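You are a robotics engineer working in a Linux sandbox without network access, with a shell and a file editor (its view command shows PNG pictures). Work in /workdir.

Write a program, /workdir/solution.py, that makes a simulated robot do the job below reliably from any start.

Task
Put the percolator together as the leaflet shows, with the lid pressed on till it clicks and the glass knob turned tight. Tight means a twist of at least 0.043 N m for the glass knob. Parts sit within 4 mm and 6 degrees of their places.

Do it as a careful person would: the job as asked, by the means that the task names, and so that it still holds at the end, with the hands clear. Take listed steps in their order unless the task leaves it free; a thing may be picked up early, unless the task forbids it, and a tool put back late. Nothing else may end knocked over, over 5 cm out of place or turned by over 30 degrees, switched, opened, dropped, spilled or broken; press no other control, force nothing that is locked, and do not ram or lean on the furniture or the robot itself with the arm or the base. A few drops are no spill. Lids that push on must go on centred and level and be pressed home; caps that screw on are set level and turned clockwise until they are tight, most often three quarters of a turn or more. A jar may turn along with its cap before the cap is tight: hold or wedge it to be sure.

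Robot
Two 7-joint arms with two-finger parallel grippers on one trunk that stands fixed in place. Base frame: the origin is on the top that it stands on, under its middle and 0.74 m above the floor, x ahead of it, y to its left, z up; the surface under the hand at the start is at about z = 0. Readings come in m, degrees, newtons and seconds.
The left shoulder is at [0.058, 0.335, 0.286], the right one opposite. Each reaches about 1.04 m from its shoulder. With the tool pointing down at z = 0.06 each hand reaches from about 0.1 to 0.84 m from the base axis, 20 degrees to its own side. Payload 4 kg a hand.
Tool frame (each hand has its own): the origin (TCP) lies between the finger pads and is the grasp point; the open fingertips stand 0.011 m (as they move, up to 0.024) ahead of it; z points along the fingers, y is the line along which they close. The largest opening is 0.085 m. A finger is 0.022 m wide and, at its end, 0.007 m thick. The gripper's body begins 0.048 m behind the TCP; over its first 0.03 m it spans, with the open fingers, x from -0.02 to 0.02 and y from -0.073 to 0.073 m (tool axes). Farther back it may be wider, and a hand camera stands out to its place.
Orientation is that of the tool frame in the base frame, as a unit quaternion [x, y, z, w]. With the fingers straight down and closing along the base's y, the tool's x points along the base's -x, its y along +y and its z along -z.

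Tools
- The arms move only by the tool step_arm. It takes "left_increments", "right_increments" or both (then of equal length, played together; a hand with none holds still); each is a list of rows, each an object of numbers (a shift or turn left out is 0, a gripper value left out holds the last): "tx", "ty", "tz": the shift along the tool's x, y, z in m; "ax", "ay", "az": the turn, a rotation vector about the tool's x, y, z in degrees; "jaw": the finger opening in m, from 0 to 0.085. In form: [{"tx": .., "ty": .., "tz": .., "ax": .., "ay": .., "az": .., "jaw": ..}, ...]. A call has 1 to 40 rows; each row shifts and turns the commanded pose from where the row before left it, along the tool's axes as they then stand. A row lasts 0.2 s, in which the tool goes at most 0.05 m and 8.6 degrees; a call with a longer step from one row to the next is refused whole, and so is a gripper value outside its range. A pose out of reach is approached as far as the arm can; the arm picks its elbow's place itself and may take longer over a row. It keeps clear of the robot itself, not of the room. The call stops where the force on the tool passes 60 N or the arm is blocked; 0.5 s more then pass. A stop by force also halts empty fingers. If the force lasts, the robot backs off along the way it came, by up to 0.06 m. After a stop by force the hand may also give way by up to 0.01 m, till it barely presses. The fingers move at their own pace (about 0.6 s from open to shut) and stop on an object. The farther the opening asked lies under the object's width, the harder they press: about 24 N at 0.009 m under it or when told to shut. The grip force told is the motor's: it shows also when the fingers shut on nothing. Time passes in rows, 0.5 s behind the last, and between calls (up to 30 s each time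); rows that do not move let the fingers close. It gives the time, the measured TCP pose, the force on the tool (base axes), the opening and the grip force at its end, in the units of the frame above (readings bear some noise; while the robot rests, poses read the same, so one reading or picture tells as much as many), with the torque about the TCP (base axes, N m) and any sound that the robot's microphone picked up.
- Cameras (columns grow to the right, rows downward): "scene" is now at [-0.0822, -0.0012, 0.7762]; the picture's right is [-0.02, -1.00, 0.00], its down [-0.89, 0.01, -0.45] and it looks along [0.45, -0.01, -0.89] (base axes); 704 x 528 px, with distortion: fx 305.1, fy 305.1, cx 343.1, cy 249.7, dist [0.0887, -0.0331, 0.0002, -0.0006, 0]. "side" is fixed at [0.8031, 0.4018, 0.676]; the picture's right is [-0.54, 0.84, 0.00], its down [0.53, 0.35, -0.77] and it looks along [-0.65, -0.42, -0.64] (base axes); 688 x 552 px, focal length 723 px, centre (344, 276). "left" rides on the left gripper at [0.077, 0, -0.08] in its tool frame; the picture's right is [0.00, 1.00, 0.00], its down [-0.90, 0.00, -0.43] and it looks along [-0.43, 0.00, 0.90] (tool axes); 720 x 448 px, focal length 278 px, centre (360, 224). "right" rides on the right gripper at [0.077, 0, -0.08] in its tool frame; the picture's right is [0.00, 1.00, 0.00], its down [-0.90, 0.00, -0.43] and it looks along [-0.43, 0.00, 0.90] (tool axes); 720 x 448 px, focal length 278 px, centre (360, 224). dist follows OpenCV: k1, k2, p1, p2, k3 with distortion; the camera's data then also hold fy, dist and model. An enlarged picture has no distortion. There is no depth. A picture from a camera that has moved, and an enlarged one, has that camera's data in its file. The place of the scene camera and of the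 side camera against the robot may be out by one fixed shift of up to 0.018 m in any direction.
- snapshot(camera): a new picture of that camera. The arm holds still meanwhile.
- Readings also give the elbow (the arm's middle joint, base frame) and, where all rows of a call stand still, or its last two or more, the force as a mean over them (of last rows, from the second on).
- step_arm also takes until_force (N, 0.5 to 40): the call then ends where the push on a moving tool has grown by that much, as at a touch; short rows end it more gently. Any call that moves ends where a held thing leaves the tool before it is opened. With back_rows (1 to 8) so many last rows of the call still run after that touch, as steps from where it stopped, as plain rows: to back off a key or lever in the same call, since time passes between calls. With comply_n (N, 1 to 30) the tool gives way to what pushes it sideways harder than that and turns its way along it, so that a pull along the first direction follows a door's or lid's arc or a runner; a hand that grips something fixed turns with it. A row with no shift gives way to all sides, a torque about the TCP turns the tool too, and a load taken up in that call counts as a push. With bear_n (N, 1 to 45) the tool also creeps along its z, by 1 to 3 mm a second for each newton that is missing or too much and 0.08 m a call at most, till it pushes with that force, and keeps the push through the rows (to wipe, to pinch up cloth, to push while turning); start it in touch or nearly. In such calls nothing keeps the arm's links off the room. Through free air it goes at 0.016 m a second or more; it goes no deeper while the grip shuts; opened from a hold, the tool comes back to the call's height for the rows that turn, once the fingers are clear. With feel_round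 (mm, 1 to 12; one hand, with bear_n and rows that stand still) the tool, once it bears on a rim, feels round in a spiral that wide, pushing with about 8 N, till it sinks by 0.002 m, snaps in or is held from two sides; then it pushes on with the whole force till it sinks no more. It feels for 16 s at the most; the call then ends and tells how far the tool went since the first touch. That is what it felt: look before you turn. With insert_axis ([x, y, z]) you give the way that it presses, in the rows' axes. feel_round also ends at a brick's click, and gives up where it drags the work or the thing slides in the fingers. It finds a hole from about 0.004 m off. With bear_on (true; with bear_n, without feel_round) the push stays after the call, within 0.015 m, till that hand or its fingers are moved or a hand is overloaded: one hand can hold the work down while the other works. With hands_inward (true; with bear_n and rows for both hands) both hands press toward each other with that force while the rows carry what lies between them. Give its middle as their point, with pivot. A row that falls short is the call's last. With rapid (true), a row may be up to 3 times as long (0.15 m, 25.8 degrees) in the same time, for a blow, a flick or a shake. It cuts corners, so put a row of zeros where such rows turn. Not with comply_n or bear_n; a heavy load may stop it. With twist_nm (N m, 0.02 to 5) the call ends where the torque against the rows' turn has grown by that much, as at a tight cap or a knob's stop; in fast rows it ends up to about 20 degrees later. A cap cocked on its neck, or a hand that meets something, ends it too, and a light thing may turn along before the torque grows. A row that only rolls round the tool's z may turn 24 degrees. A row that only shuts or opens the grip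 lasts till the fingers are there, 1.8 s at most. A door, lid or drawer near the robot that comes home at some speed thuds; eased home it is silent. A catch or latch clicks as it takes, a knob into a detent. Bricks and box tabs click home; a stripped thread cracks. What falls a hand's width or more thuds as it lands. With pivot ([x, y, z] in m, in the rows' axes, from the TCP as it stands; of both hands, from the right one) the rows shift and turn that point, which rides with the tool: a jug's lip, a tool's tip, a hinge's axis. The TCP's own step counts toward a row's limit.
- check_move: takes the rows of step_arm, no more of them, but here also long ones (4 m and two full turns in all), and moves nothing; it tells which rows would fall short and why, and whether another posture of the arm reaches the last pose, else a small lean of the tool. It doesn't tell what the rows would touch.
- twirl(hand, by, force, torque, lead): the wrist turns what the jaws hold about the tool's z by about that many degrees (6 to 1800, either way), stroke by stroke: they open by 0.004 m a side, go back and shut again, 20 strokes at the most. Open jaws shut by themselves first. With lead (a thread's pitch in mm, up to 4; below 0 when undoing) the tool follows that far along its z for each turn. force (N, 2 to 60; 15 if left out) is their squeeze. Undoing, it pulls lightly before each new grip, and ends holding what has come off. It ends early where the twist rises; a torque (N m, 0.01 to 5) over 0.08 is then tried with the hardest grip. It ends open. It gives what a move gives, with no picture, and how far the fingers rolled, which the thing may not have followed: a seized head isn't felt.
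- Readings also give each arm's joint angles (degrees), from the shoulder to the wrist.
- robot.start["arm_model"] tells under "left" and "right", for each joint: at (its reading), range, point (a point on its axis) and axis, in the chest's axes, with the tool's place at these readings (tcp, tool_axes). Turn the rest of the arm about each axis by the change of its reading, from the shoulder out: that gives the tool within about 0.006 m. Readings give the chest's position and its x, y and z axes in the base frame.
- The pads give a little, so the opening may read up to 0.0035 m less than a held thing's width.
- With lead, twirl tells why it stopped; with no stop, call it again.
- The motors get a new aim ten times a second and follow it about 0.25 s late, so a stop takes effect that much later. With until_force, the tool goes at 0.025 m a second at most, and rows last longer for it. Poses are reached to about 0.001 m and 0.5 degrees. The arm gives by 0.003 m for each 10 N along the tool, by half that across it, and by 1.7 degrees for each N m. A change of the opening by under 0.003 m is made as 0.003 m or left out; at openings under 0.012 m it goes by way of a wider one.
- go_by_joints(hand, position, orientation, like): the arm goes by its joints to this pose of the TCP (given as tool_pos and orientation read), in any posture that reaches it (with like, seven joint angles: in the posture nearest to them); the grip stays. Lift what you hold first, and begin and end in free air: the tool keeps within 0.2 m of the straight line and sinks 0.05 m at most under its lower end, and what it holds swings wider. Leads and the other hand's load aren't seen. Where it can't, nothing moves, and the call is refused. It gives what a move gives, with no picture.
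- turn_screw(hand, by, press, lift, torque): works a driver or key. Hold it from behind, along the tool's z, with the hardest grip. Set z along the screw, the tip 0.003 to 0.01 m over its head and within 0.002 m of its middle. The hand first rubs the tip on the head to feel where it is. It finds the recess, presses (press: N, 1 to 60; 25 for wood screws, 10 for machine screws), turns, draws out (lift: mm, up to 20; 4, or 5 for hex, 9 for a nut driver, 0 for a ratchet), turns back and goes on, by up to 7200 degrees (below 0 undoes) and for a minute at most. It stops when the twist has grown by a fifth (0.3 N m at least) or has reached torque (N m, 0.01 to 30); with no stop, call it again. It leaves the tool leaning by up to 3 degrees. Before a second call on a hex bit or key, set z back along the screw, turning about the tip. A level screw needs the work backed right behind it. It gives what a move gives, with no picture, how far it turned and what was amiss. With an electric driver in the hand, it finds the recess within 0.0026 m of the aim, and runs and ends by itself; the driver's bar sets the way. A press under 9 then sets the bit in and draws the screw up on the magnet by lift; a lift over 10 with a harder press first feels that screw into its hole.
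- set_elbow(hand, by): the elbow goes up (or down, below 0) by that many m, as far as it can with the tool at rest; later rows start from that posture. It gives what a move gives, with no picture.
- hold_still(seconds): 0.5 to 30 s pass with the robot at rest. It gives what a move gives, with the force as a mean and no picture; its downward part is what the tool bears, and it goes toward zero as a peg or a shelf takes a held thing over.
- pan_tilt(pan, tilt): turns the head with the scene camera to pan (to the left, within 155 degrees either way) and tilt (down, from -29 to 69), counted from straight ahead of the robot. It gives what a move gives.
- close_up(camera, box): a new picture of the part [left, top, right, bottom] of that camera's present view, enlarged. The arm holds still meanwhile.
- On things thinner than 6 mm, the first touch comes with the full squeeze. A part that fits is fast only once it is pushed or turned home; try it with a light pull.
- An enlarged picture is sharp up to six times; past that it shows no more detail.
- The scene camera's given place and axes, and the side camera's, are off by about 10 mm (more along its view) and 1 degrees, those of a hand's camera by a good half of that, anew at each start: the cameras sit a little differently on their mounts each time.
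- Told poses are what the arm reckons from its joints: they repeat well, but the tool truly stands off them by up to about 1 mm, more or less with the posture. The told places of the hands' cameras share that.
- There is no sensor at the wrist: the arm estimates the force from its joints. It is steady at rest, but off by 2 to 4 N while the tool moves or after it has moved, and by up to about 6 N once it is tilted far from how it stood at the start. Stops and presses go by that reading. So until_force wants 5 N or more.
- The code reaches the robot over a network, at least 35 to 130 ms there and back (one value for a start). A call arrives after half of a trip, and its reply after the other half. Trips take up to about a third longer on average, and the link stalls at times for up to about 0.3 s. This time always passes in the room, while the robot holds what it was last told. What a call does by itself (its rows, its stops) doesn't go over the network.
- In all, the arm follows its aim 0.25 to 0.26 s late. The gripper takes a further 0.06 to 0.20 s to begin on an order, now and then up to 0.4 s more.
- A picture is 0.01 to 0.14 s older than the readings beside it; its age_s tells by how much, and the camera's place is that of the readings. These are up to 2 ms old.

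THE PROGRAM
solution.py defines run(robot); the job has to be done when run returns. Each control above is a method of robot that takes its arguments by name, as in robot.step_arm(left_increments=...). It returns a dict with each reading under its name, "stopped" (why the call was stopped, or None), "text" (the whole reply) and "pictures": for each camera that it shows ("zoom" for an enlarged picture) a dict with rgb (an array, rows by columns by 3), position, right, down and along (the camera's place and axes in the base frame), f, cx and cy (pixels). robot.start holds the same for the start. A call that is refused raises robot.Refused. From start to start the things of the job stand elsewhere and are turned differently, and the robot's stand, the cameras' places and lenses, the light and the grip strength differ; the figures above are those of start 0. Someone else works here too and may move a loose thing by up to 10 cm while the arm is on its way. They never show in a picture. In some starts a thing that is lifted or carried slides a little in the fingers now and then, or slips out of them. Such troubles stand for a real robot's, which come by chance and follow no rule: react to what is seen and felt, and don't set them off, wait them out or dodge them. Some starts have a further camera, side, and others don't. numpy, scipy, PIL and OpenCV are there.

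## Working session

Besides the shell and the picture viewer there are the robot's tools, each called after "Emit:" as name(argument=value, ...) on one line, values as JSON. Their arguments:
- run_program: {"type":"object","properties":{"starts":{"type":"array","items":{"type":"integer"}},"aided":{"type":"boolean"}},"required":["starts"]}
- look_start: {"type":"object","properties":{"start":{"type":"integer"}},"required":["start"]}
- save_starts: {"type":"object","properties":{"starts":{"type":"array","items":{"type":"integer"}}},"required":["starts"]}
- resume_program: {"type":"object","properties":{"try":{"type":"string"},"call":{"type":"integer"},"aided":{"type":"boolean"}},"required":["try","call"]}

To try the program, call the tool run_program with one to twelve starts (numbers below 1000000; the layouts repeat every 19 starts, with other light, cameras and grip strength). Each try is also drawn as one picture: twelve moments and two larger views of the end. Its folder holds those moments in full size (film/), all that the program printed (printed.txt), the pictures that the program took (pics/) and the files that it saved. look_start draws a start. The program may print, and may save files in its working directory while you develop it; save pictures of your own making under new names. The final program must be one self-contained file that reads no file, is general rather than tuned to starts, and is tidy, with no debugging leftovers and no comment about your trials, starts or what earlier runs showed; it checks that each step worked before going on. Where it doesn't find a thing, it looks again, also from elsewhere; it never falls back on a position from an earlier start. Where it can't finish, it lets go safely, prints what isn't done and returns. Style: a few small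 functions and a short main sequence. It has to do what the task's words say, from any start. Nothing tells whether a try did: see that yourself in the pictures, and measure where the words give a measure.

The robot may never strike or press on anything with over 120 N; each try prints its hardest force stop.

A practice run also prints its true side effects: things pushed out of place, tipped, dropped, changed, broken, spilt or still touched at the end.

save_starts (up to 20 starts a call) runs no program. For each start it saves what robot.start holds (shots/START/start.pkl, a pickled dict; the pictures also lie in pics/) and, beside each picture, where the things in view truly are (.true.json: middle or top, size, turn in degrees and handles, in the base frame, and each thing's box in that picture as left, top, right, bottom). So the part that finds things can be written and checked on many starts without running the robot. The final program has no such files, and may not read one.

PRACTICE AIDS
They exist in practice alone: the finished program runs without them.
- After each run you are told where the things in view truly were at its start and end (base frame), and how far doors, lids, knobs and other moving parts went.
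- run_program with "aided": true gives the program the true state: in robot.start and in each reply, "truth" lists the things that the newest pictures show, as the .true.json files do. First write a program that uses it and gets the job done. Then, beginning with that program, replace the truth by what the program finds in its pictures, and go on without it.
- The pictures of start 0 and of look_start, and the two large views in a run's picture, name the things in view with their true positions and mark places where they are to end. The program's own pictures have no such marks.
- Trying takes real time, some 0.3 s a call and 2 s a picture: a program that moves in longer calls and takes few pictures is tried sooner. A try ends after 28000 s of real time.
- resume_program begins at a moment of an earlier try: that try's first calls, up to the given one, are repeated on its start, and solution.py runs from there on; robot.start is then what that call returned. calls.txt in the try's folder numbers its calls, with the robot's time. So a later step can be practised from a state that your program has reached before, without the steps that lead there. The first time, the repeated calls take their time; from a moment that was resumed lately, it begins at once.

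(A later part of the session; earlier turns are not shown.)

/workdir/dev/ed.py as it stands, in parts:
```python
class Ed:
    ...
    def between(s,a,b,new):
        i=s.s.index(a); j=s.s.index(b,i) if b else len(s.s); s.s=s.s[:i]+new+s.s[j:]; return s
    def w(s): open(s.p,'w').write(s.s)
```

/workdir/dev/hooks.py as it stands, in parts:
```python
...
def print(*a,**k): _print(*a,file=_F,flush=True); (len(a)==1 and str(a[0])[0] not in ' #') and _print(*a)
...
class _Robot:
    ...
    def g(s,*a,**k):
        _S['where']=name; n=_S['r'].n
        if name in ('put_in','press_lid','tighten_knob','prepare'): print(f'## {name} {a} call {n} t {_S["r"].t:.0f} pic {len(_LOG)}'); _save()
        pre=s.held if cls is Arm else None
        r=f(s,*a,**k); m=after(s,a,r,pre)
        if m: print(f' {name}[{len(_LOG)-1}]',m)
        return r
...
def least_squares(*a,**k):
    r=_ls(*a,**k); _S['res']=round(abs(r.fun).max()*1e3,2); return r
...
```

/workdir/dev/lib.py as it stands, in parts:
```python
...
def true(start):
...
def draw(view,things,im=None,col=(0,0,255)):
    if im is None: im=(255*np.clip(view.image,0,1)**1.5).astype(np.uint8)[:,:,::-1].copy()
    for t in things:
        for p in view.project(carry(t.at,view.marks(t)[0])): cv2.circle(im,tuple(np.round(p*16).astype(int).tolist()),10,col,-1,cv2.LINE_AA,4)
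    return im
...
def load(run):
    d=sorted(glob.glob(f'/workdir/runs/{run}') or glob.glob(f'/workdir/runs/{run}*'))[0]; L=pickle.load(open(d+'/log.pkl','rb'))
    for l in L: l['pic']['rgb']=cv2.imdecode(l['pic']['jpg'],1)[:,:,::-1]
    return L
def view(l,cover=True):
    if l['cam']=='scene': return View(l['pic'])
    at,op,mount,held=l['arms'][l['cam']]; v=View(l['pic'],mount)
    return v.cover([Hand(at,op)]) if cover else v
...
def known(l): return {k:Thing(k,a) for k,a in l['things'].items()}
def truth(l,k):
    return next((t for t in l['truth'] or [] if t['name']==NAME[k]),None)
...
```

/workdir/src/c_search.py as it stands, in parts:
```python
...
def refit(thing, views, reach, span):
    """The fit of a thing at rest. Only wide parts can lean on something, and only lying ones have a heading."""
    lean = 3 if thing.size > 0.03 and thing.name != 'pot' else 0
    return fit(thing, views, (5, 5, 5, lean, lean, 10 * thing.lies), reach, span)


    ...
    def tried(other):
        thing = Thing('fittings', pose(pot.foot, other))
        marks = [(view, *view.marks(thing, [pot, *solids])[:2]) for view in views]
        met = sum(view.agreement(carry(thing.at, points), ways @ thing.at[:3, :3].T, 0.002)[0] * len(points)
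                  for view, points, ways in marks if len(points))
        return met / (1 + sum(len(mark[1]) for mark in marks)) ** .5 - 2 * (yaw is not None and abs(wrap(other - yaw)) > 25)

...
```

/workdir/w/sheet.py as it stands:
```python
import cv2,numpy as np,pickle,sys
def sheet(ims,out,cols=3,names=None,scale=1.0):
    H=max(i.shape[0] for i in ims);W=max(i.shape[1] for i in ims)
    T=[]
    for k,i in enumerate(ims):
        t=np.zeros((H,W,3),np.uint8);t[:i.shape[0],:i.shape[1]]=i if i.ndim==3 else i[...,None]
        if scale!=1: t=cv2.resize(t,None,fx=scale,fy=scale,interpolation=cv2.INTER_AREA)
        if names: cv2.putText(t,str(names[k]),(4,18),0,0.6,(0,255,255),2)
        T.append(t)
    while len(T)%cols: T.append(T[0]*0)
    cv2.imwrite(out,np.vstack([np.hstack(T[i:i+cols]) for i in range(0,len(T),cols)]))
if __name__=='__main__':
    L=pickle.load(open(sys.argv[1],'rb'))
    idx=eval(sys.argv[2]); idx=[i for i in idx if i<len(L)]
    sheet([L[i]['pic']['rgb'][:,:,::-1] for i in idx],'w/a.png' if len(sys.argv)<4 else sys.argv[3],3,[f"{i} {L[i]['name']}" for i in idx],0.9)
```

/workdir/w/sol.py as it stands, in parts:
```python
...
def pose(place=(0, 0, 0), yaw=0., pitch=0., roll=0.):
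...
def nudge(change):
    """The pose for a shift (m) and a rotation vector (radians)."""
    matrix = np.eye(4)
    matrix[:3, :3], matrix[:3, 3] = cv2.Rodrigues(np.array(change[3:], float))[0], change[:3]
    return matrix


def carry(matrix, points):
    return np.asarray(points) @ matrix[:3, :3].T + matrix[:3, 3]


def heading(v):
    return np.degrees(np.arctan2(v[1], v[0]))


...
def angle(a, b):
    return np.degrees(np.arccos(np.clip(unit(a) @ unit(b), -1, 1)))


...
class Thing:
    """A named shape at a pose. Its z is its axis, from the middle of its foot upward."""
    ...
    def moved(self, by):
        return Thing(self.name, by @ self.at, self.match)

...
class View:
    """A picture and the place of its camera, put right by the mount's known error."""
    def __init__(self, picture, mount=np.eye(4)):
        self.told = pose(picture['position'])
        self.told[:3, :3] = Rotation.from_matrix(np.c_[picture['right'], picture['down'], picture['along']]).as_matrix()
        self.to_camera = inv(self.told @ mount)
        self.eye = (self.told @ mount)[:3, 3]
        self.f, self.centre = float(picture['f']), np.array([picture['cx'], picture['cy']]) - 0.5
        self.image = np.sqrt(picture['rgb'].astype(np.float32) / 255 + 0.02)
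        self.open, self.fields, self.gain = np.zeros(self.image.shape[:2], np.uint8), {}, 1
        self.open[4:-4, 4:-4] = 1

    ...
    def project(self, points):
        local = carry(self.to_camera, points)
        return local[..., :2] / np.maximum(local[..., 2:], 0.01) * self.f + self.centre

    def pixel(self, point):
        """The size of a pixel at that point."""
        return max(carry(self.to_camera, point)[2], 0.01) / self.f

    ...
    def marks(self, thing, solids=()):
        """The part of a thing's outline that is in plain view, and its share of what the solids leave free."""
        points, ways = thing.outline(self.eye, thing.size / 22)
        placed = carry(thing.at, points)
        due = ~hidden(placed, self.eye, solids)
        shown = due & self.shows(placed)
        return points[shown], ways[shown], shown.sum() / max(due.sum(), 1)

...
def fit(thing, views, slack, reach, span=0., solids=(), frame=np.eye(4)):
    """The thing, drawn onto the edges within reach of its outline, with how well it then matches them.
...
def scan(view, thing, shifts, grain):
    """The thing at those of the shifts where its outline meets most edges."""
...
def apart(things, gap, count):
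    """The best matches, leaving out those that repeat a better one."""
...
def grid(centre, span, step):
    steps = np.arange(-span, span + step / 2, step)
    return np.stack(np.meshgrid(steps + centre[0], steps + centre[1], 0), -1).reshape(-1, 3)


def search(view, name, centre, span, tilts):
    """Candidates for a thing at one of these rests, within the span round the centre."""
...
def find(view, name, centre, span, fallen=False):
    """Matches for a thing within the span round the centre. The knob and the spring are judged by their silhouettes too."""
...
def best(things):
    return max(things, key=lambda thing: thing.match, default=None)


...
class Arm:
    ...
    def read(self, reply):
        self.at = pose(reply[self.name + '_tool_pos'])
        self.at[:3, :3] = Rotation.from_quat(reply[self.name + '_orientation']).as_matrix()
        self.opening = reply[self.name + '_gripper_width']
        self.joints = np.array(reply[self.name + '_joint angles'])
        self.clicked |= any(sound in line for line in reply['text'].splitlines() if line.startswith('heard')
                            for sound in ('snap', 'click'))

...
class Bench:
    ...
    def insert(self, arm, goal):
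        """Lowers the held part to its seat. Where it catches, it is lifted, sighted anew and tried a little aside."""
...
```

View /workdir/w/a.png

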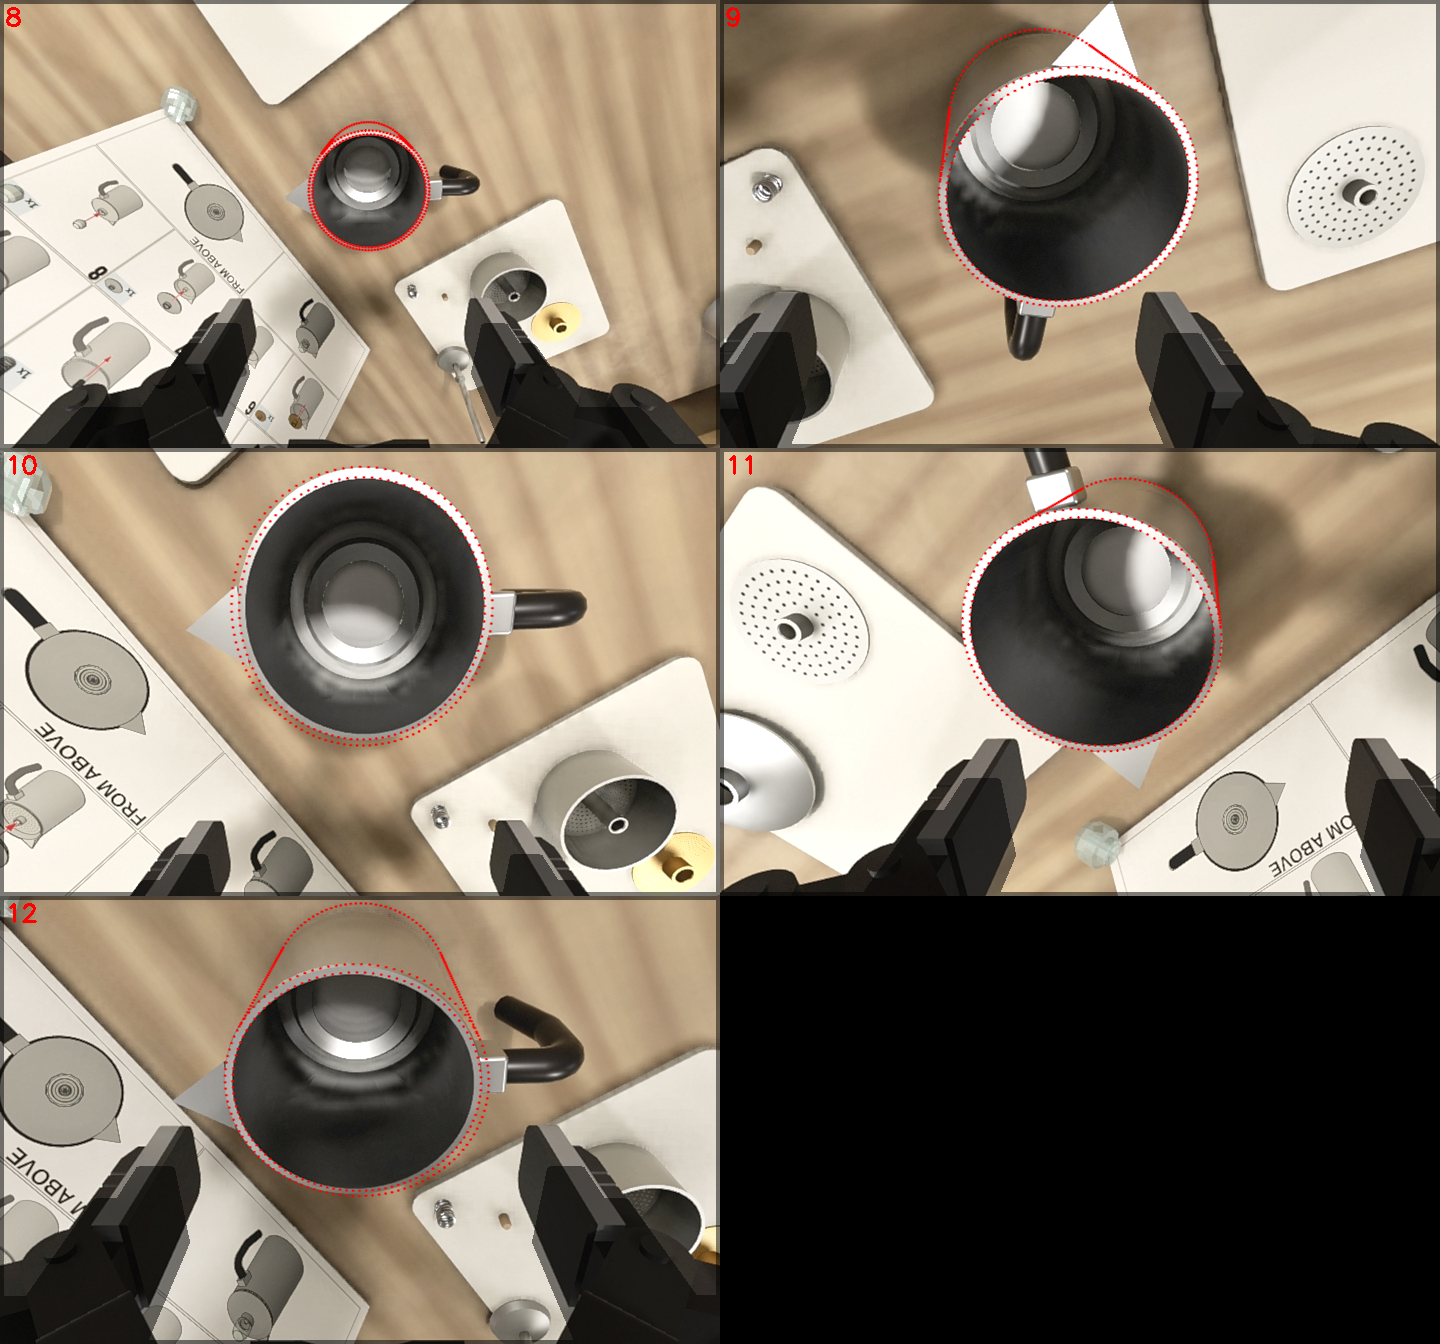

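```bash
cd /workdir/dev && export OMP_NUM_THREADS=1 OPENBLAS_NUM_THREADS=1 && cat > t_cal3.py <<'E'
from lib import *
from multiprocessing import Pool
def old(v,pot,first):
    f=best(find(v,'pot',pot.foot,0.13 if first else 0.04)); return fit(f,[v],(5,5,10,1,1,0),0.0015,0.005)
def new(v,pot,first):
    rough = search(v, 'pot', pot.foot, 0.13 if first else 0.04, [(0, 0.06 + off) for off in np.arange(-0.035, 0.036, 0.005)])
    return best(fit(thing, [v], (5, 5, 10, 1, 1, 0), 0.0015, 0.005) for thing in apart(rough, 0.006, 8))
def one(run):
    L=load(run); out=[]
    for cam in ('left','right'):
        I=[i for i,l in enumerate(L) if l['name']=='calibrate' and l['cam']==cam][:5]
        if len(I)<5: continue
        o=f'{run} {cam[0]}'
        for f in (old,new):
            t0=time.time(); S=[]; M=[]
            for k,i in enumerate(I):
                v=view(L[i]); g=f(v,known(L[i])['pot'],k==0); S.append((v.told,carry(v.to_camera,g.top))); M.append(g.match)
            def misses(guess):
                rim=[*guess[6:],0.129]
                return np.concatenate([carry(told@nudge(guess[:6]),p)-rim for told,p in S]+[guess[:6]*0.02])
            r=least_squares(misses,[0]*6+[*g.foot[:2]],x_scale=0.01,loss='soft_l1',f_scale=0.0005)
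            o+=f' | res {abs(r.fun).max()*1e3:.1f} minm {min(M):.2f} {(r.x[:3]*1e3).round(1)} {time.time()-t0:.0f}s'
        out.append(o)
    return '\n'.join(out)
runs=[r.split('/')[-1] for r in sorted(glob.glob('/workdir/runs/'+sys.argv[1])) if glob.glob(r+'/log.pkl')]
with Pool(2) as p:
    for o in p.imap(one,runs): print(o,flush=True)
E
time python3 t_cal3.py '02[56]_start*'
```

```text
025_start59 l | res 0.4 minm 0.72 [  6.5  -1.7 -11.3] 2s | res 0.4 minm 0.72 [  6.4  -1.8 -11.3] 16s
025_start59 r | res 2.3 minm 0.75 [ 2.2  1.9 -4.6] 2s | res 8.3 minm 0.75 [ 2.6  2.5 -4.8] 12s
025_start60 l | res 0.8 minm 0.78 [ 1.2  0.7 -5.6] 2s | res 0.8 minm 0.78 [ 1.2  0.7 -5.6] 15s
025_start60 r | res 1.1 minm 0.76 [-1.3  2.3 -3.1] 2s | res 1.1 minm 0.77 [-1.3  2.3 -3.1] 12s
025_start61 l | res 0.3 minm 0.83 [ 3.3  4.3 -9. ] 2s | res 0.4 minm 0.84 [ 3.2  4.5 -9.1] 12s
025_start61 r | res 0.5 minm 0.82 [-0.4 -3.5 12. ] 2s | res 0.8 minm 0.81 [-0.4 -3.5 12. ] 11s
025_start62 l | res 0.2 minm 0.79 [ 0.9  7.6 -0.1] 2s | res 0.2 minm 0.80 [ 1.   7.6 -0.1] 12s
025_start62 r | res 3.0 minm 0.80 [ 4.8 -4.3 -7.8] 2s | res 1.9 minm 0.80 [ 5.2 -3.5 -8.1] 10s
025_start64 l | res 0.3 minm 0.81 [-2.9 -3.8  0.6] 2s | res 0.3 minm 0.81 [-2.9 -3.9  0.6] 11s
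025_start64 r | res 0.4 minm 0.76 [ 4.5  1.  -2.8] 2s | res 0.4 minm 0.76 [ 4.6  1.  -2.8] 10s
025_start65 l | res 0.5 minm 0.79 [-1.1 -0.3 -0.8] 2s | res 0.5 minm 0.79 [-1.2 -0.3 -0.8] 11s
025_start65 r | res 1.1 minm 0.76 [-0.2  0.8  0.8] 1s | res 1.5 minm 0.76 [0.  0.9 0.8] 10s
025_start66 l | res 0.5 minm 0.77 [ -4.2  -9.7 -14.3] 2s | res 0.5 minm 0.77 [ -4.1  -9.7 -14.2] 11s
025_start66 r | res 0.5 minm 0.83 [-2.8 -4.1  2. ] 1s | res 0.5 minm 0.82 [-2.9 -4.1  2. ] 10s
025_start71 l | res 0.3 minm 0.74 [ 5.6  0.9 -0.9] 2s | res 0.3 minm 0.75 [ 5.6  1.  -0.9] 11s
025_start71 r | res 0.5 minm 0.81 [ 3.  -7.7  1.4] 1s | res 0.7 minm 0.81 [ 3.  -7.6  1.4] 9s
026_start59 l | res 0.4 minm 0.74 [  6.4  -1.8 -11.3] 2s | res 0.4 minm 0.74 [  6.4  -1.8 -11.3] 12s
026_start59 r | res 2.5 minm 0.75 [ 1.9  2.6 -4.4] 2s | res 2.2 minm 0.75 [ 1.8  2.6 -4.4] 13s
026_start62 l | res 0.2 minm 0.80 [ 0.9  7.2 -0.2] 2s | res 0.2 minm 0.80 [ 1.1  7.3 -0.2] 12s
026_start62 r | res 2.8 minm 0.80 [ 5.6 -4.3 -7.7] 2s | res 9.9 minm 0.80 [ 7.4 -2.4 -7.9] 14s
026_start63 l | res 4.4 minm 0.61 [  2.1  11.2 -15. ] 3s | res 0.6 minm 0.77 [  1.3  11.2 -15.8] 12s
026_start66 l | res 0.6 minm 0.77 [ -4.6  -9.2 -14.3] 2s | res 0.7 minm 0.77 [ -4.6  -9.2 -14.3] 13s
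026_start66 r | res 1.1 minm 0.83 [-3.5 -5.2  2.1] 2s | res 1.3 minm 0.82 [-3.5 -5.2  2.1] 14s
026_start69 l | res 0.2 minm 0.83 [ 1.8  1.8 -2.8] 2s | res 0.2 minm 0.83 [ 1.8  1.8 -2.8] 17s
026_start69 r | res 1.2 minm 0.79 [-4.9 -3.4  3.3] 2s | res 0.5 minm 0.79 [-5.1 -3.4  3.5] 12s
026_start70 l | res 0.1 minm 0.82 [ 1.7  2.1 -1.6] 2s | res 0.1 minm 0.81 [ 1.7  2.1 -1.6] 13s
026_start70 r | res 1.6 minm 0.80 [-4.1  2.9 11. ] 2s | res 1.5 minm 0.81 [-4.1  3.  11. ] 13s
026_start74 l | res 0.2 minm 0.73 [ 2.6  5.8 -7.6] 2s | res 0.2 minm 0.73 [ 2.6  5.8 -7.6] 15s
026_start74 r | res 1.6 minm 0.79 [ 2.1  1.3 -7.2] 2s | res 1.6 minm 0.79 [ 2.1  1.3 -7.2] 13s
026_start78 l | res 0.2 minm 0.77 [5.3 2.6 0.1] 3s | res 0.3 minm 0.77 [5.3 2.6 0.1] 15s
026_start78 r | res 8.1 minm 0.83 [ 4.2 -5.5 10.6] 2s | res 4.6 minm 0.65 [ 5.2 -6.5 10.7] 10s
real	3m50.881s
user	7m16.746s
sys	0m5.979s
```

```bash
cd /workdir/dev && cat > t_leaf2.py <<'E'
from lib import *
import re
for d in sorted(glob.glob('/workdir/runs/0[12]*/dev.txt')):
    s=int(d.split('start')[1].split('/')[0]); c=true(s)['leaflet']['c']
    P=[(float(m[0]),norm(np.array([float(m[1]),float(m[2])])/1e3-c[:2])) for m in re.findall(r'leaflet m([\d.]+) \[([-\d.]+), ([-\d.]+),',open(d).read())]
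    bad=[(m,round(e,3)) for m,e in P if e>0.03]
    if bad: print(d.split('/')[-2],s%19,len(P),bad[:6])
E
python3 t_leaf2.py
```

```text
019_start6 6 3 [(1.0, np.float64(0.23)), (1.0, np.float64(0.227)), (1.0, np.float64(0.227))]
023_start6 6 5 [(1.0, np.float64(0.23)), (1.0, np.float64(0.239)), (1.0, np.float64(0.227)), (1.0, np.float64(0.227)), (1.0, np.float64(0.227))]
024_start44 6 1 [(0.99, np.float64(0.625))]
024_start50 12 2 [(0.51, np.float64(0.451))]
026_start63 6 12 [(0.99, np.float64(0.606)), (1.0, np.float64(0.267)), (0.99, np.float64(0.606)), (0.98, np.float64(0.606)), (0.98, np.float64(0.606))]
```

```bash
cd /workdir/dev && export OMP_NUM_THREADS=1 OPENBLAS_NUM_THREADS=1 && cat > t_cal4.py <<'E'
from lib import *
def new(v,pot,first):
    rough = search(v, 'pot', pot.foot, 0.13 if first else 0.04, [(0, 0.06 + off) for off in np.arange(-0.035, 0.036, 0.005)])
    return sorted((fit(thing, [v], (5, 5, 10, 1, 1, 0), 0.0015, 0.005) for thing in apart(rough, 0.006, 8)),key=lambda t:-t.match)
for run in ('025_start59','026_start62','026_start78'):
    L=load(run); cam='right'
    I=[i for i,l in enumerate(L) if l['name']=='calibrate' and l['cam']==cam][:5]; S=[]
    for k,i in enumerate(I):
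        v=view(L[i]); G=new(v,known(L[i])['pot'],k==0); g=G[0]; S.append((v.told,carry(v.to_camera,g.top)))
        print(run,i,'px',round(v.pixel(g.top)*1e3,2),L[i]['pic'].get('age_s'),' '.join(f'{x.match:.2f}@{x.top[2]*1e3:.0f}' for x in G))
    def misses(guess):
        rim=[*guess[6:],0.129]
        return np.concatenate([carry(told@nudge(guess[:6]),p)-rim for told,p in S]+[guess[:6]*0.02])
    r=least_squares(misses,[0]*6+[*g.foot[:2]],x_scale=0.01,loss='soft_l1',f_scale=0.0005)
    print((r.fun[:15]*1e3).round(1).reshape(5,3).tolist())
E
python3 t_cal4.py; cat > t_leaf3.py <<'E'
from lib import *
ims=[]
for run,i in (('026_start63',20),('023_start6',7),('024_start50',None)):
    L=load(run)
    if i is None: i=[k for k,l in enumerate(L) if l['cam']=='scene' and l['name']=='survey' and l['pic']['f']<400][-1]
    wide=View(L[i]['pic']); V=[View(l['pic']) for l in L[i-6:i]]
    found = [thing for yaw in range(-120, 121, 4) for thing in scan(wide, Thing('leaflet', pose((0.5, 0, 0), yaw)), grid((0, 0), 0.45, 0.01), 0.006)]
    rough = [fit(thing, [wide], (20, 20, 10, 0, 0, 5), 0.02) for thing in apart(found, 0.05, 6)]
    F=[fit(thing, V, (20, 20, 10, 1, 1, 3), 0.01) for thing in rough]
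    print(run,i,[(round(r.match,2),round(f.match,2),f.foot[:2].round(2).tolist(),round(heading(f.at[:,0])),round(wide.marks(f)[2],2)) for r,f in zip(rough,F)])
    im=draw(wide,F,col=(255,0,0)); ims.append(draw(wide,[best(F)],im))
ims.append(0*ims[0]); cv2.imwrite('/workdir/w/a.png',np.vstack([np.hstack(ims[:2]),np.hstack(ims[2:])]))
E
python3 t_leaf3.py
```

```text
025_start59 14 px 0.84 0.024 0.87@114 0.87@125 0.87@125 0.87@114 0.86@115 0.85@113 0.73@107 0.68@102
025_start59 15 px 0.39 0.028 0.81@123 0.81@123 0.81@123 0.63@118 0.61@128 0.57@115 0.48@132 0.31@98
025_start59 16 px 0.39 0.051 0.91@124 0.91@123 0.91@123 0.63@119 0.61@128 0.51@113 0.37@103 0.33@106
025_start59 17 px 0.39 0.034 0.75@123 0.75@123 0.75@123 0.53@117 0.45@112 0.45@112 0.36@104 0.32@99
025_start59 18 px 0.39 0.023 0.87@122 0.87@122 0.86@122 0.64@119 0.52@123 0.52@114 0.41@108 0.34@104
[[0.0, -0.0, -8.3], [0.1, -0.1, 0.3], [0.0, 0.1, 0.1], [-0.2, -0.1, 0.3], [0.0, 0.1, -0.1]]
026_start62 14 px 0.86 0.022 0.82@113 0.81@121 0.81@113 0.73@106 0.73@103 0.72@120 0.72@120 0.69@130
026_start62 15 px 0.4 0.046 0.84@124 0.84@124 0.84@124 0.64@129 0.63@119 0.55@116 0.47@133 0.40@106
026_start62 16 px 0.39 0.02 0.93@123 0.93@123 0.93@123 0.65@118 0.54@113 0.51@115 0.50@115 0.40@109
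026_start62 17 px 0.39 0.028 0.81@123 0.81@123 0.81@123 0.65@118 0.57@115 0.46@124 0.43@108 0.39@100
026_start62 18 px 0.4 0.023 0.80@123 0.80@123 0.80@123 0.79@123 0.61@119 0.60@128 0.56@116 0.42@112
[[-0.1, -1.0, -9.9], [-0.2, 0.1, 0.1], [0.5, 0.4, 0.7], [0.1, 0.2, 0.4], [-0.2, -0.2, -0.5]]
026_start78 14 px 0.76 0.039 0.86@142 0.86@142 0.86@132 0.86@132 0.85@139 0.82@129 0.74@120 0.73@121
026_start78 15 px 0.36 0.045 0.83@140 0.83@140 0.83@140 0.63@145 0.62@136 0.59@146 0.48@130 0.40@117
026_start78 16 px 0.36 0.028 0.65@137 0.61@137 0.56@132 0.56@129 0.50@129 0.47@120 0.43@124 0.35@119
026_start78 17 px 0.35 0.028 0.85@141 0.85@141 0.85@141 0.61@136 0.46@131 0.42@113 0.39@116 0.37@108
026_start78 18 px 0.36 0.02 0.84@140 0.84@140 0.84@140 0.83@140 0.64@135 0.60@145 0.45@130 0.35@121
[[0.2, 0.4, 1.9], [0.1, 0.1, 0.1], [-0.7, -1.8, -4.6], [0.1, -0.1, 0.2], [0.1, 0.1, -0.2]]
026_start63 20 [(np.float64(0.95), np.float64(0.96), [0.5, 0.28], 91, np.float64(1.0)), (np.float64(0.65), np.float64(0.98), [0.44, -0.33], 90, np.float64(1.0)), (np.float64(0.27), np.float64(0.33), [0.24, -0.36], 99, np.float64(1.0)), (np.float64(0.48), np.float64(0.17), [0.49, -0.3], 98, np.float64(1.0)), (np.float64(0.51), np.float64(0.55), [0.76, 0.41], -89, np.float64(1.0)), (np.float64(0.32), np.float64(0.14), [0.32, -0.34], 101, np.float64(1.0))]
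023_start6 7 [(np.float64(0.96), np.float64(0.95), [0.51, 0.25], 90, np.float64(1.0)), (np.float64(0.65), np.float64(0.36), [0.39, -0.34], 85, np.float64(1.0)), (np.float64(0.3), np.float64(0.3), [0.27, -0.37], 94, np.float64(1.0)), (np.float64(0.79), np.float64(1.0), [0.71, 0.37], -90, np.float64(1.0)), (np.float64(0.74), np.float64(0.84), [0.65, 0.38], -90, np.float64(1.0)), (np.float64(0.39), np.float64(0.16), [0.44, -0.34], 99, np.float64(1.0))]
024_start50 27 [(np.float64(0.62), np.float64(0.32), [0.59, -0.03], 0, np.float64(1.0)), (np.float64(0.57), np.float64(0.43), [0.58, -0.0], -1, np.float64(1.0)), (np.float64(0.44), np.float64(0.06), [0.91, -0.45], -117, np.float64(1.0)), (np.float64(0.42), np.float64(0.07), [0.87, -0.42], -118, np.float64(1.0)), (np.float64(0.38), np.float64(0.05), [0.87, 0.39], 91, np.float64(1.0)), (np.float64(0.36), np.float64(0.5), [0.75, -0.41], -104, np.float64(1.0))]
```

View /workdir/w/a.png

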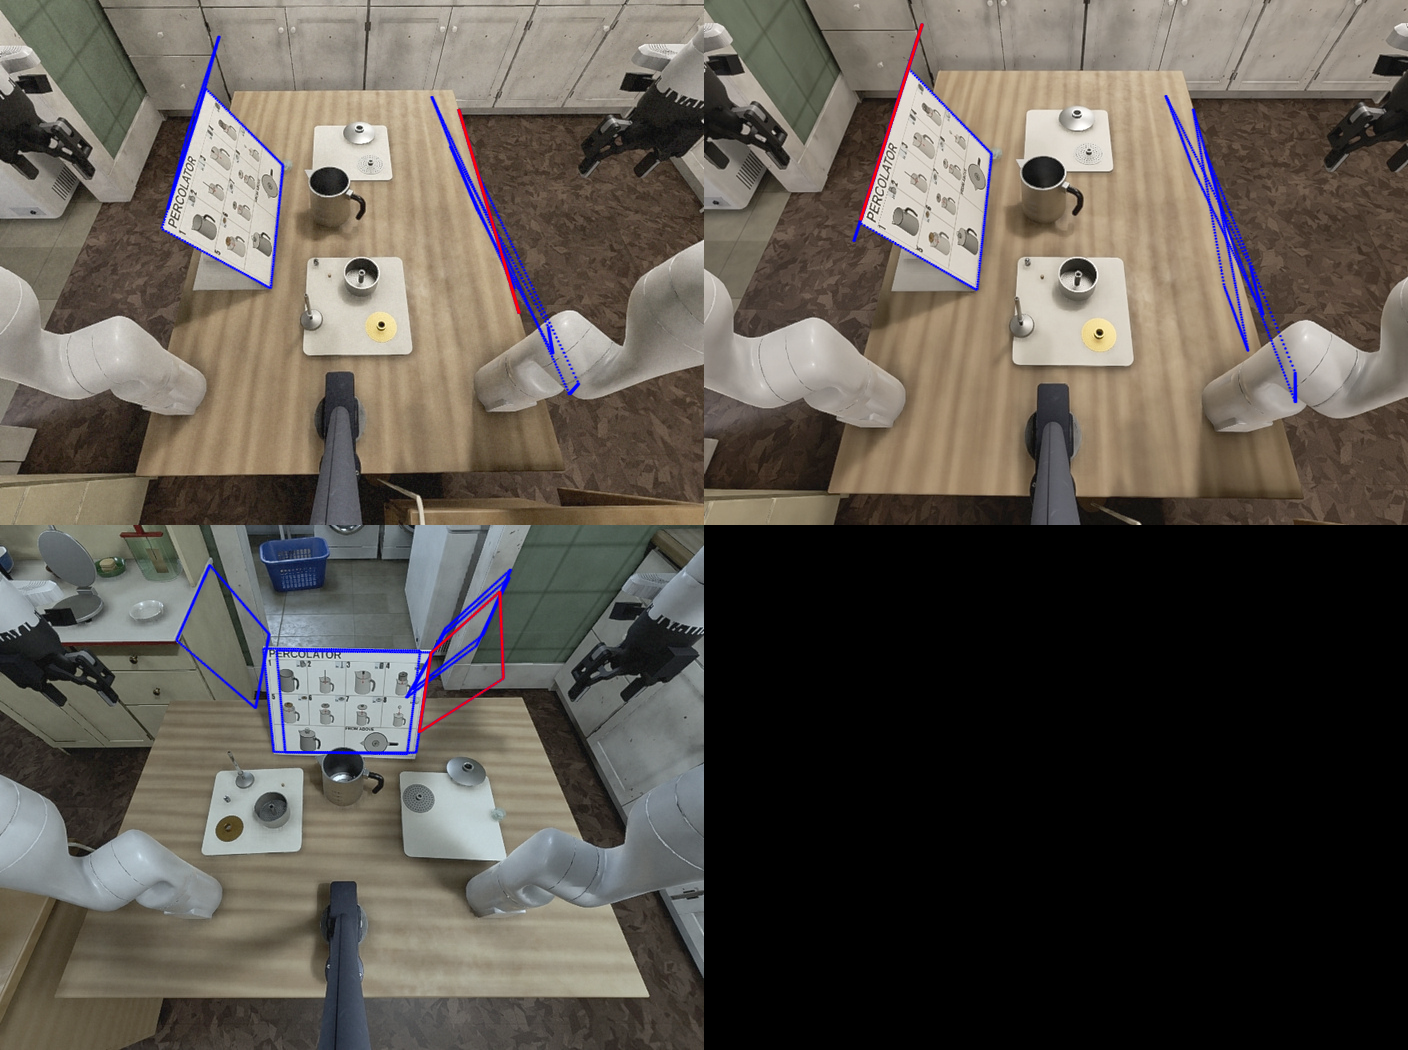

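```bash
cd /workdir && export OMP_NUM_THREADS=1 OPENBLAS_NUM_THREADS=1 && cat > /tmp/e6.py <<'E'
import sys; sys.path.insert(0,'/workdir/dev')
from ed import Ed
(Ed('src/c_search.py')
 .between("def find_leaflet(",None,'''def find_pot(view, centre, span):
    """The pot, for a camera whose distance is in doubt. One edge of the rim can pass for the other, so all distances are tried."""
    rough = search(view, 'pot', centre, span, [(0, height) for height in np.arange(0.03, 0.1, 0.01)])
    pot = best(refit(thing, [view], 0.003, 0.01) for thing in apart(rough, 0.015, 5))
    return pot and best(fit(pot.moved(pose(share * (pot.top - view.eye))), [view], (5, 5, 10, 1, 1, 0), 0.0015, 0.003)
                        for share in np.linspace(-0.075, 0.075, 11))


def find_leaflet(wide, views):
    """The leaflet is tried wherever its printed side would face the wide view."""
    found = [thing for yaw, z in product(range(-120, 121, 4), (-0.02, 0, 0.02))
             for thing in scan(wide, Thing('leaflet', pose((0.5, 0, z), yaw)), grid((0, 0), 0.45, 0.01), 0.006)
             if angle(thing.at[:3, :3] @ [-0.86, 0, 0.5], wide.eye - thing.middle) < 70]
    rough = [fit(thing, [wide], (20, 20, 10, 0, 0, 5), 0.02) for thing in apart(found, 0.03, 10)]
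    return best(fit(thing, views, (20, 20, 10, 1, 1, 3), 0.01) for thing in apart(rough, 0.01, 4))
''').w())
E
python3 /tmp/e6.py; cd dev; cat > t_leaf4.py <<'E'
from lib import *
from multiprocessing import Pool
def one(run):
    L=load(run); s=int(run.split('start')[1]); c=true(s)['leaflet']['c']; out=f'{run} L{s%19}'
    I=[k for k,l in enumerate(L) if l['cam']=='scene' and l['name']=='survey' and l['pic']['f']<400][:2]
    for i in I:
        t0=time.time(); f=find_leaflet(View(L[i]['pic']),[View(l['pic']) for l in L[i-6:i]])
        out+=f' | m{f.match:.2f} e{norm(f.foot[:2]-c[:2])*1e3:.0f} z{f.foot[2]*1e3:.0f}'+(' <<<<' if f.match<0.8 or norm(f.foot[:2]-c[:2])>0.03 else '')
    return out+f' {time.time()-t0:.0f}s'
runs=[r.split('/')[-1] for g in sys.argv[1:] for r in sorted(glob.glob('/workdir/runs/'+g)) if glob.glob(r+'/log.pkl')]
with Pool(2) as p:
    for o in p.imap(one,runs): print(o,flush=True)
E
time timeout 570 python3 t_leaf4.py '02[34]_start*' '026_start6[3]' '022_start*'
```

```text
023_start10 L10 | m0.97 e18 z21 | m0.97 e18 z21 2s
023_start13 L13 | m0.95 e10 z19 | m0.95 e10 z19 2s
023_start14 L14 | m0.83 e19 z4 | m0.83 e19 z4 1s
023_start15 L15 | m0.94 e16 z15 | m0.95 e16 z15 1s
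023_start16 L16 | m0.77 e29 z12 <<<< | m0.76 e21 z28 <<<< 1s
023_start17 L17 | m0.80 e5 z1 <<<< | m0.80 e5 z1 <<<< 1s
023_start18 L18 | m0.97 e10 z10 | m0.96 e10 z10 1s
023_start5 L5 | m0.99 e13 z-3 | m0.99 e13 z-3 1s
023_start6 L6 | m0.95 e19 z6 | m0.94 e19 z6 1s
024_start41 L3 | m0.84 e22 z8 | m0.84 e22 z8 2s
024_start42 L4 | m0.91 e16 z7 | m0.91 e16 z7 1s
024_start43 L5 | m0.99 e22 z5 | m0.99 e22 z5 1s
024_start45 L7 | m0.90 e23 z-10 | m0.90 e23 z-10 1s
024_start50 L12 | m0.75 e11 z42 <<<< | m0.75 e11 z42 <<<< 1s
024_start51 L13 | m0.96 e18 z10 | m0.96 e18 z10 2s
024_start55 L17 | m0.76 e17 z16 <<<< | m0.76 e17 z16 <<<< 2s
026_start63 L6 | m0.96 e9 z12 | m0.96 e9 z12 2s
022_start0 L0 | m0.97 e3 z-24 | m0.97 e3 z-24 2s
022_start1 L1 | m0.92 e18 z17 | m0.92 e18 z17 2s
022_start10 L10 | m0.97 e18 z21 | m0.97 e18 z21 2s
022_start11 L11 | m0.94 e0 z9 | m0.94 e0 z9 2s
022_start12 L12 | m0.88 e9 z2 | m0.88 e9 z2 2s
022_start5 L5 | m0.99 e13 z-3 | m0.99 e13 z-3 2s
022_start8 L8 | m0.99 e12 z11 | m0.99 e12 z11 2s
022_start9 L9 | m0.90 e7 z8 | m0.90 e7 z8 2s
real	0m42.295s
user	1m18.939s
sys	0m2.017s
```

```bash
cd /workdir && export OMP_NUM_THREADS=1 OPENBLAS_NUM_THREADS=1 && sed -i 's/product(range(-120, 121, 4), (-0.02, 0, 0.02))/product(range(-120, 121, 4), np.linspace(-0.04, 0.04, 5))/' src/c_search.py && cd dev && cat > t_cal5.py <<'E'
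from lib import *
from multiprocessing import Pool
def one(run):
    L=load(run); out=run
    for cam in ('left','right'):
        I=[i for i,l in enumerate(L) if l['name']=='calibrate' and l['cam']==cam][:5]
        if len(I)<5: continue
        t0=time.time(); S=[]; M=[]
        for k,i in enumerate(I):
            v=view(L[i]); g=find_pot(v,known(L[i])['pot'].foot,0.04 if k else 0.13); S.append((v.told,carry(v.to_camera,g.top))); M.append(g.match)
        def misses(guess):
            rim=[*guess[6:],0.129]
            return np.concatenate([carry(told@nudge(guess[:6]),p)-rim for told,p in S]+[guess[:6]*0.02])
        r=least_squares(misses,[0]*6+[*g.foot[:2]],x_scale=0.01,loss='soft_l1',f_scale=0.0005); e=norm(r.fun[:15].reshape(5,3),axis=1)*1e3
        out+=f' | {e[0]:.1f} {e[1:].max():.1f} m{min(M):.2f} z{r.x[2]*1e3:.0f}'+(' <<<' if e[1:].max()>1.2 or min(M)<0.7 else '')
    return out+f' {time.time()-t0:.0f}s'
runs=[r.split('/')[-1] for g in sys.argv[1:] for r in sorted(glob.glob('/workdir/runs/'+g)) if glob.glob(r+'/log.pkl')]
with Pool(2) as p:
    for o in p.imap(one,runs): print(o,flush=True)
E
time timeout 575 python3 t_cal5.py '026_start*' '02[34]_start*' '022_start*'
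```

```text
026_start59 | 0.4 0.4 m0.74 z-11 | 2.6 0.4 m0.75 z-4 7s
026_start62 | 0.1 0.2 m0.80 z-0 | 9.9 1.1 m0.81 z-8 6s
026_start63 | 0.6 0.6 m0.77 z-16 8s
026_start66 | 0.7 0.4 m0.77 z-14 | 1.5 0.5 m0.84 z2 7s
026_start69 | 0.1 0.2 m0.83 z-3 | 0.4 0.5 m0.79 z3 7s
026_start70 | 0.1 0.2 m0.82 z-2 | 8.8 0.4 m0.81 z11 7s
026_start74 | 0.1 0.2 m0.73 z-8 | 2.0 0.3 m0.80 z-8 7s
026_start78 | 0.3 0.3 m0.77 z0 | 1.8 0.4 m0.83 z11 7s
023_start10 | 1.2 0.6 m0.76 z-6 | 2.1 0.4 m0.78 z6 7s
023_start13 | 0.3 0.3 m0.80 z-7 | 0.4 0.7 m0.81 z9 7s
023_start14 | 0.9 0.3 m0.77 z-1 | 0.5 0.5 m0.87 z-9 7s
023_start15 | 1.4 0.5 m0.84 z-2 | 0.7 0.3 m0.82 z7 9s
023_start16 | 0.4 0.3 m0.75 z4 | 0.5 0.6 m0.74 z-6 9s
023_start17 | 0.8 0.5 m0.69 z-4 <<< | 0.5 0.3 m0.77 z4 8s
023_start18 | 0.5 0.5 m0.78 z6 | 0.3 0.4 m0.79 z-1 8s
023_start5 | 0.2 0.3 m0.81 z5 | 0.5 0.4 m0.75 z6 7s
023_start6 | 6.8 44.4 m0.46 z23 <<< | 0.2 0.3 m0.75 z-2 6s
024_start41 | 0.5 0.2 m0.82 z5 | 1.3 0.3 m0.84 z-4 6s
024_start42 | 1.5 0.6 m0.82 z-3 | 0.3 0.4 m0.82 z1 7s
024_start43 | 0.2 0.3 m0.75 z-4 | 0.2 0.2 m0.76 z0 7s
024_start45 | 0.1 0.1 m0.79 z-5 | 0.1 0.4 m0.81 z3 7s
024_start50 | 0.5 0.4 m0.81 z-14 | 0.3 0.3 m0.83 z14 8s
024_start51 | 0.3 0.8 m0.81 z-8 | 0.6 1.2 m0.82 z-7 9s
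024_start55 | 0.2 0.3 m0.72 z7 | 0.3 0.4 m0.80 z-5 9s
022_start0 | 0.3 0.3 m0.78 z10 | 9.7 0.5 m0.78 z-6 9s
022_start1 | 0.2 0.5 m0.82 z3 | 0.4 0.3 m0.77 z-0 9s
022_start10 | 0.6 0.3 m0.75 z-6 | 1.8 1.0 m0.78 z6 10s
022_start11 | 0.2 0.2 m0.82 z0 | 0.3 0.2 m0.79 z-0 10s
022_start12 | 0.2 0.3 m0.82 z5 | 0.2 0.2 m0.84 z-8 9s
022_start5 | 0.1 0.2 m0.80 z5 | 0.3 0.3 m0.75 z6 10s
022_start8 | 0.4 0.4 m0.77 z-6 | 1.3 0.5 m0.80 z12 10s
022_start9 | 0.7 0.2 m0.81 z-11 | 0.3 0.2 m0.83 z3 9s
real	4m39.100s
user	8m58.947s
sys	0m3.119s
```

```bash
cd /workdir && export OMP_NUM_THREADS=1 OPENBLAS_NUM_THREADS=1 && cd dev && cat > t_drift.py <<'E'
from lib import *
from multiprocessing import Pool
def one(run):
    L=load(run); I=[i for i,l in enumerate(L) if l['cam']=='scene' and l['name']!='survey' and i>5 and not l['done']]
    if not I: return run
    l=L[I[0]]; v=View(l['pic']); pot=known(l)['pot']; out=run
    a=best(fit(thing, [v], (20, 20, 20, 1, 1, 0), 0.003, 0.01) for thing in find(v, 'pot', pot.foot, 0.05)); b=find_pot(v,pot.foot,0.05)
    T=[View(x['pic']) for x in L[I[0]+1:I[0]+7]]; E=[]
    for name in ('basket','lid','filter'):
        t=truth(L[I[0]+7],name) or true(int(run.split('start')[1]))[name]; c=np.array(t['centre']); E.append((name,c))
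    for f in (a,b):
        d=pot.middle-f.middle; out+=f' | m{f.match:.2f} {(d*1e3).round(0)} e'
        for name,c in E:
            w=min(T,key=lambda v:norm(v.project(c)-[352,262])); w=View({**L[I[0]+1+T.index(w)]['pic'],'position':w.eye+d})
            g=best(find(w,name,c,0.04)); out+=f' {norm((g.middle-c)[:2])*1e3:.0f}/{g.match:.2f}'
    return out
runs=[r.split('/')[-1] for g in sys.argv[1:] for r in sorted(glob.glob('/workdir/runs/'+g)) if glob.glob(r+'/log.pkl')]
with Pool(2) as p:
    for o in p.imap(one,runs): print(o,flush=True)
E
time timeout 575 python3 t_drift.py '026_start*' '02[34]_start*'
```

```text
026_start59 | m0.79 [-5.  3.  4.] e 2/0.81 6/0.84 3/0.92 | m0.79 [-7.  2.  7.] e 2/0.81 4/0.84 4/0.92
026_start62 | m0.81 [ 4.  1. -3.] e 4/0.76 12/0.68 5/0.92 | m0.82 [ 2.  1. -0.] e 2/0.76 10/0.67 3/0.92
026_start63 | m0.78 [-12. -14.   8.] e 8/0.75 6/0.82 11/0.83 | m0.81 [-21. -14.  17.] e 13/0.73 6/0.80 17/0.82
026_start66 | m0.83 [ 13.  -5. -26.] e 2/0.81 2/0.89 4/0.88 | m0.83 [ 14.  -5. -27.] e 2/0.81 1/0.90 4/0.88
026_start69 | m0.78 [-13.  -5.  -3.] e 4/0.79 2/0.61 4/0.89 | m0.79 [-14.  -5.  -2.] e 4/0.79 2/0.62 3/0.89
026_start70 | m0.82 [-15.   4. -13.] e 4/0.71 1/0.68 6/0.90 | m0.82 [-15.   4. -13.] e 4/0.71 1/0.68 6/0.90
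026_start74 | m0.75 [-0.  9. 20.] e 4/0.81 3/0.65 6/0.91 | m0.81 [ 0.  9. 21.] e 4/0.81 3/0.65 6/0.91
026_start78 | m0.85 [-21.   7.  18.] e 8/0.85 1/0.81 10/0.93 | m0.85 [-22.   7.  19.] e 9/0.85 1/0.81 10/0.93
023_start10 | m0.83 [-16.   4. -13.] e 6/0.74 4/0.71 7/0.92 | m0.83 [-16.   3. -13.] e 6/0.74 2/0.71 7/0.92
023_start13 | m0.82 [ 12.   1. -16.] e 1/0.73 7/0.88 2/0.91 | m0.83 [ 12.   1. -17.] e 1/0.73 7/0.88 2/0.91
023_start14 | m0.83 [ -4. -17.  -1.] e 5/0.78 3/0.83 7/0.92 | m0.83 [ -4. -17.  -1.] e 5/0.78 3/0.83 7/0.92
023_start15 | m0.80 [  4.  12. -17.] e 4/0.76 4/0.84 4/0.90 | m0.80 [  4.  11. -18.] e 5/0.76 5/0.85 4/0.90
023_start16 | m0.81 [-12.  13. -21.] e 4/0.77 5/0.87 6/0.90 | m0.81 [-12.  13. -20.] e 3/0.77 5/0.87 6/0.90
023_start17 | m0.81 [ 1. -7.  2.] e 5/0.84 4/0.75 7/0.87 | m0.81 [ 1. -7.  2.] e 5/0.84 4/0.76 7/0.87
023_start18 | m0.80 [ 1.  8. -6.] e 4/0.79 4/0.83 5/0.88 | m0.80 [ 1.  8. -7.] e 5/0.79 3/0.83 6/0.88
023_start5 | m0.80 [ 8. -8.  3.] e 1/0.77 7/0.78 2/0.91 | m0.80 [ 8. -8.  3.] e 1/0.77 7/0.75 2/0.91
023_start6 | m0.83 [-9.  8. 10.] e 7/0.78 19/0.83 7/0.86 | m0.83 [-11.   8.  12.] e 7/0.78 19/0.83 8/0.86
024_start41 | m0.86 [ 20. -10.  -8.] e 2/0.81 4/0.84 4/0.86 | m0.86 [ 20. -10.  -8.] e 2/0.81 4/0.84 4/0.86
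024_start42 | m0.79 [-6. 16. -3.] e 3/0.82 3/0.85 4/0.90 | m0.79 [-6. 16. -3.] e 3/0.82 3/0.85 3/0.90
024_start43 | m0.80 [-20.   5.   3.] e 1/0.75 7/0.70 2/0.92 | m0.80 [-20.   5.   4.] e 1/0.75 10/0.72 2/0.92
024_start45 | m0.79 [20.  5.  7.] e 2/0.75 2/0.88 4/0.89 | m0.79 [20.  5.  7.] e 2/0.75 2/0.88 4/0.89
024_start50 | m0.63 [  1.   6. -21.] e 5/0.80 8/0.86 5/0.91 | m0.83 [  9.   7. -36.] e 3/0.80 6/0.86 2/0.90
024_start51 | m0.84 [-17.  -3.  -4.] e 1/0.76 8/0.67 2/0.88 | m0.84 [-17.  -3.  -4.] e 1/0.76 8/0.67 2/0.88
024_start55 | m0.80 [ 12. -10. -13.] e 3/0.82 1/0.65 4/0.90 | m0.80 [ 12. -10. -13.] e 3/0.82 1/0.65 4/0.90
real	0m27.512s
user	0m51.031s
sys	0m1.049s
```

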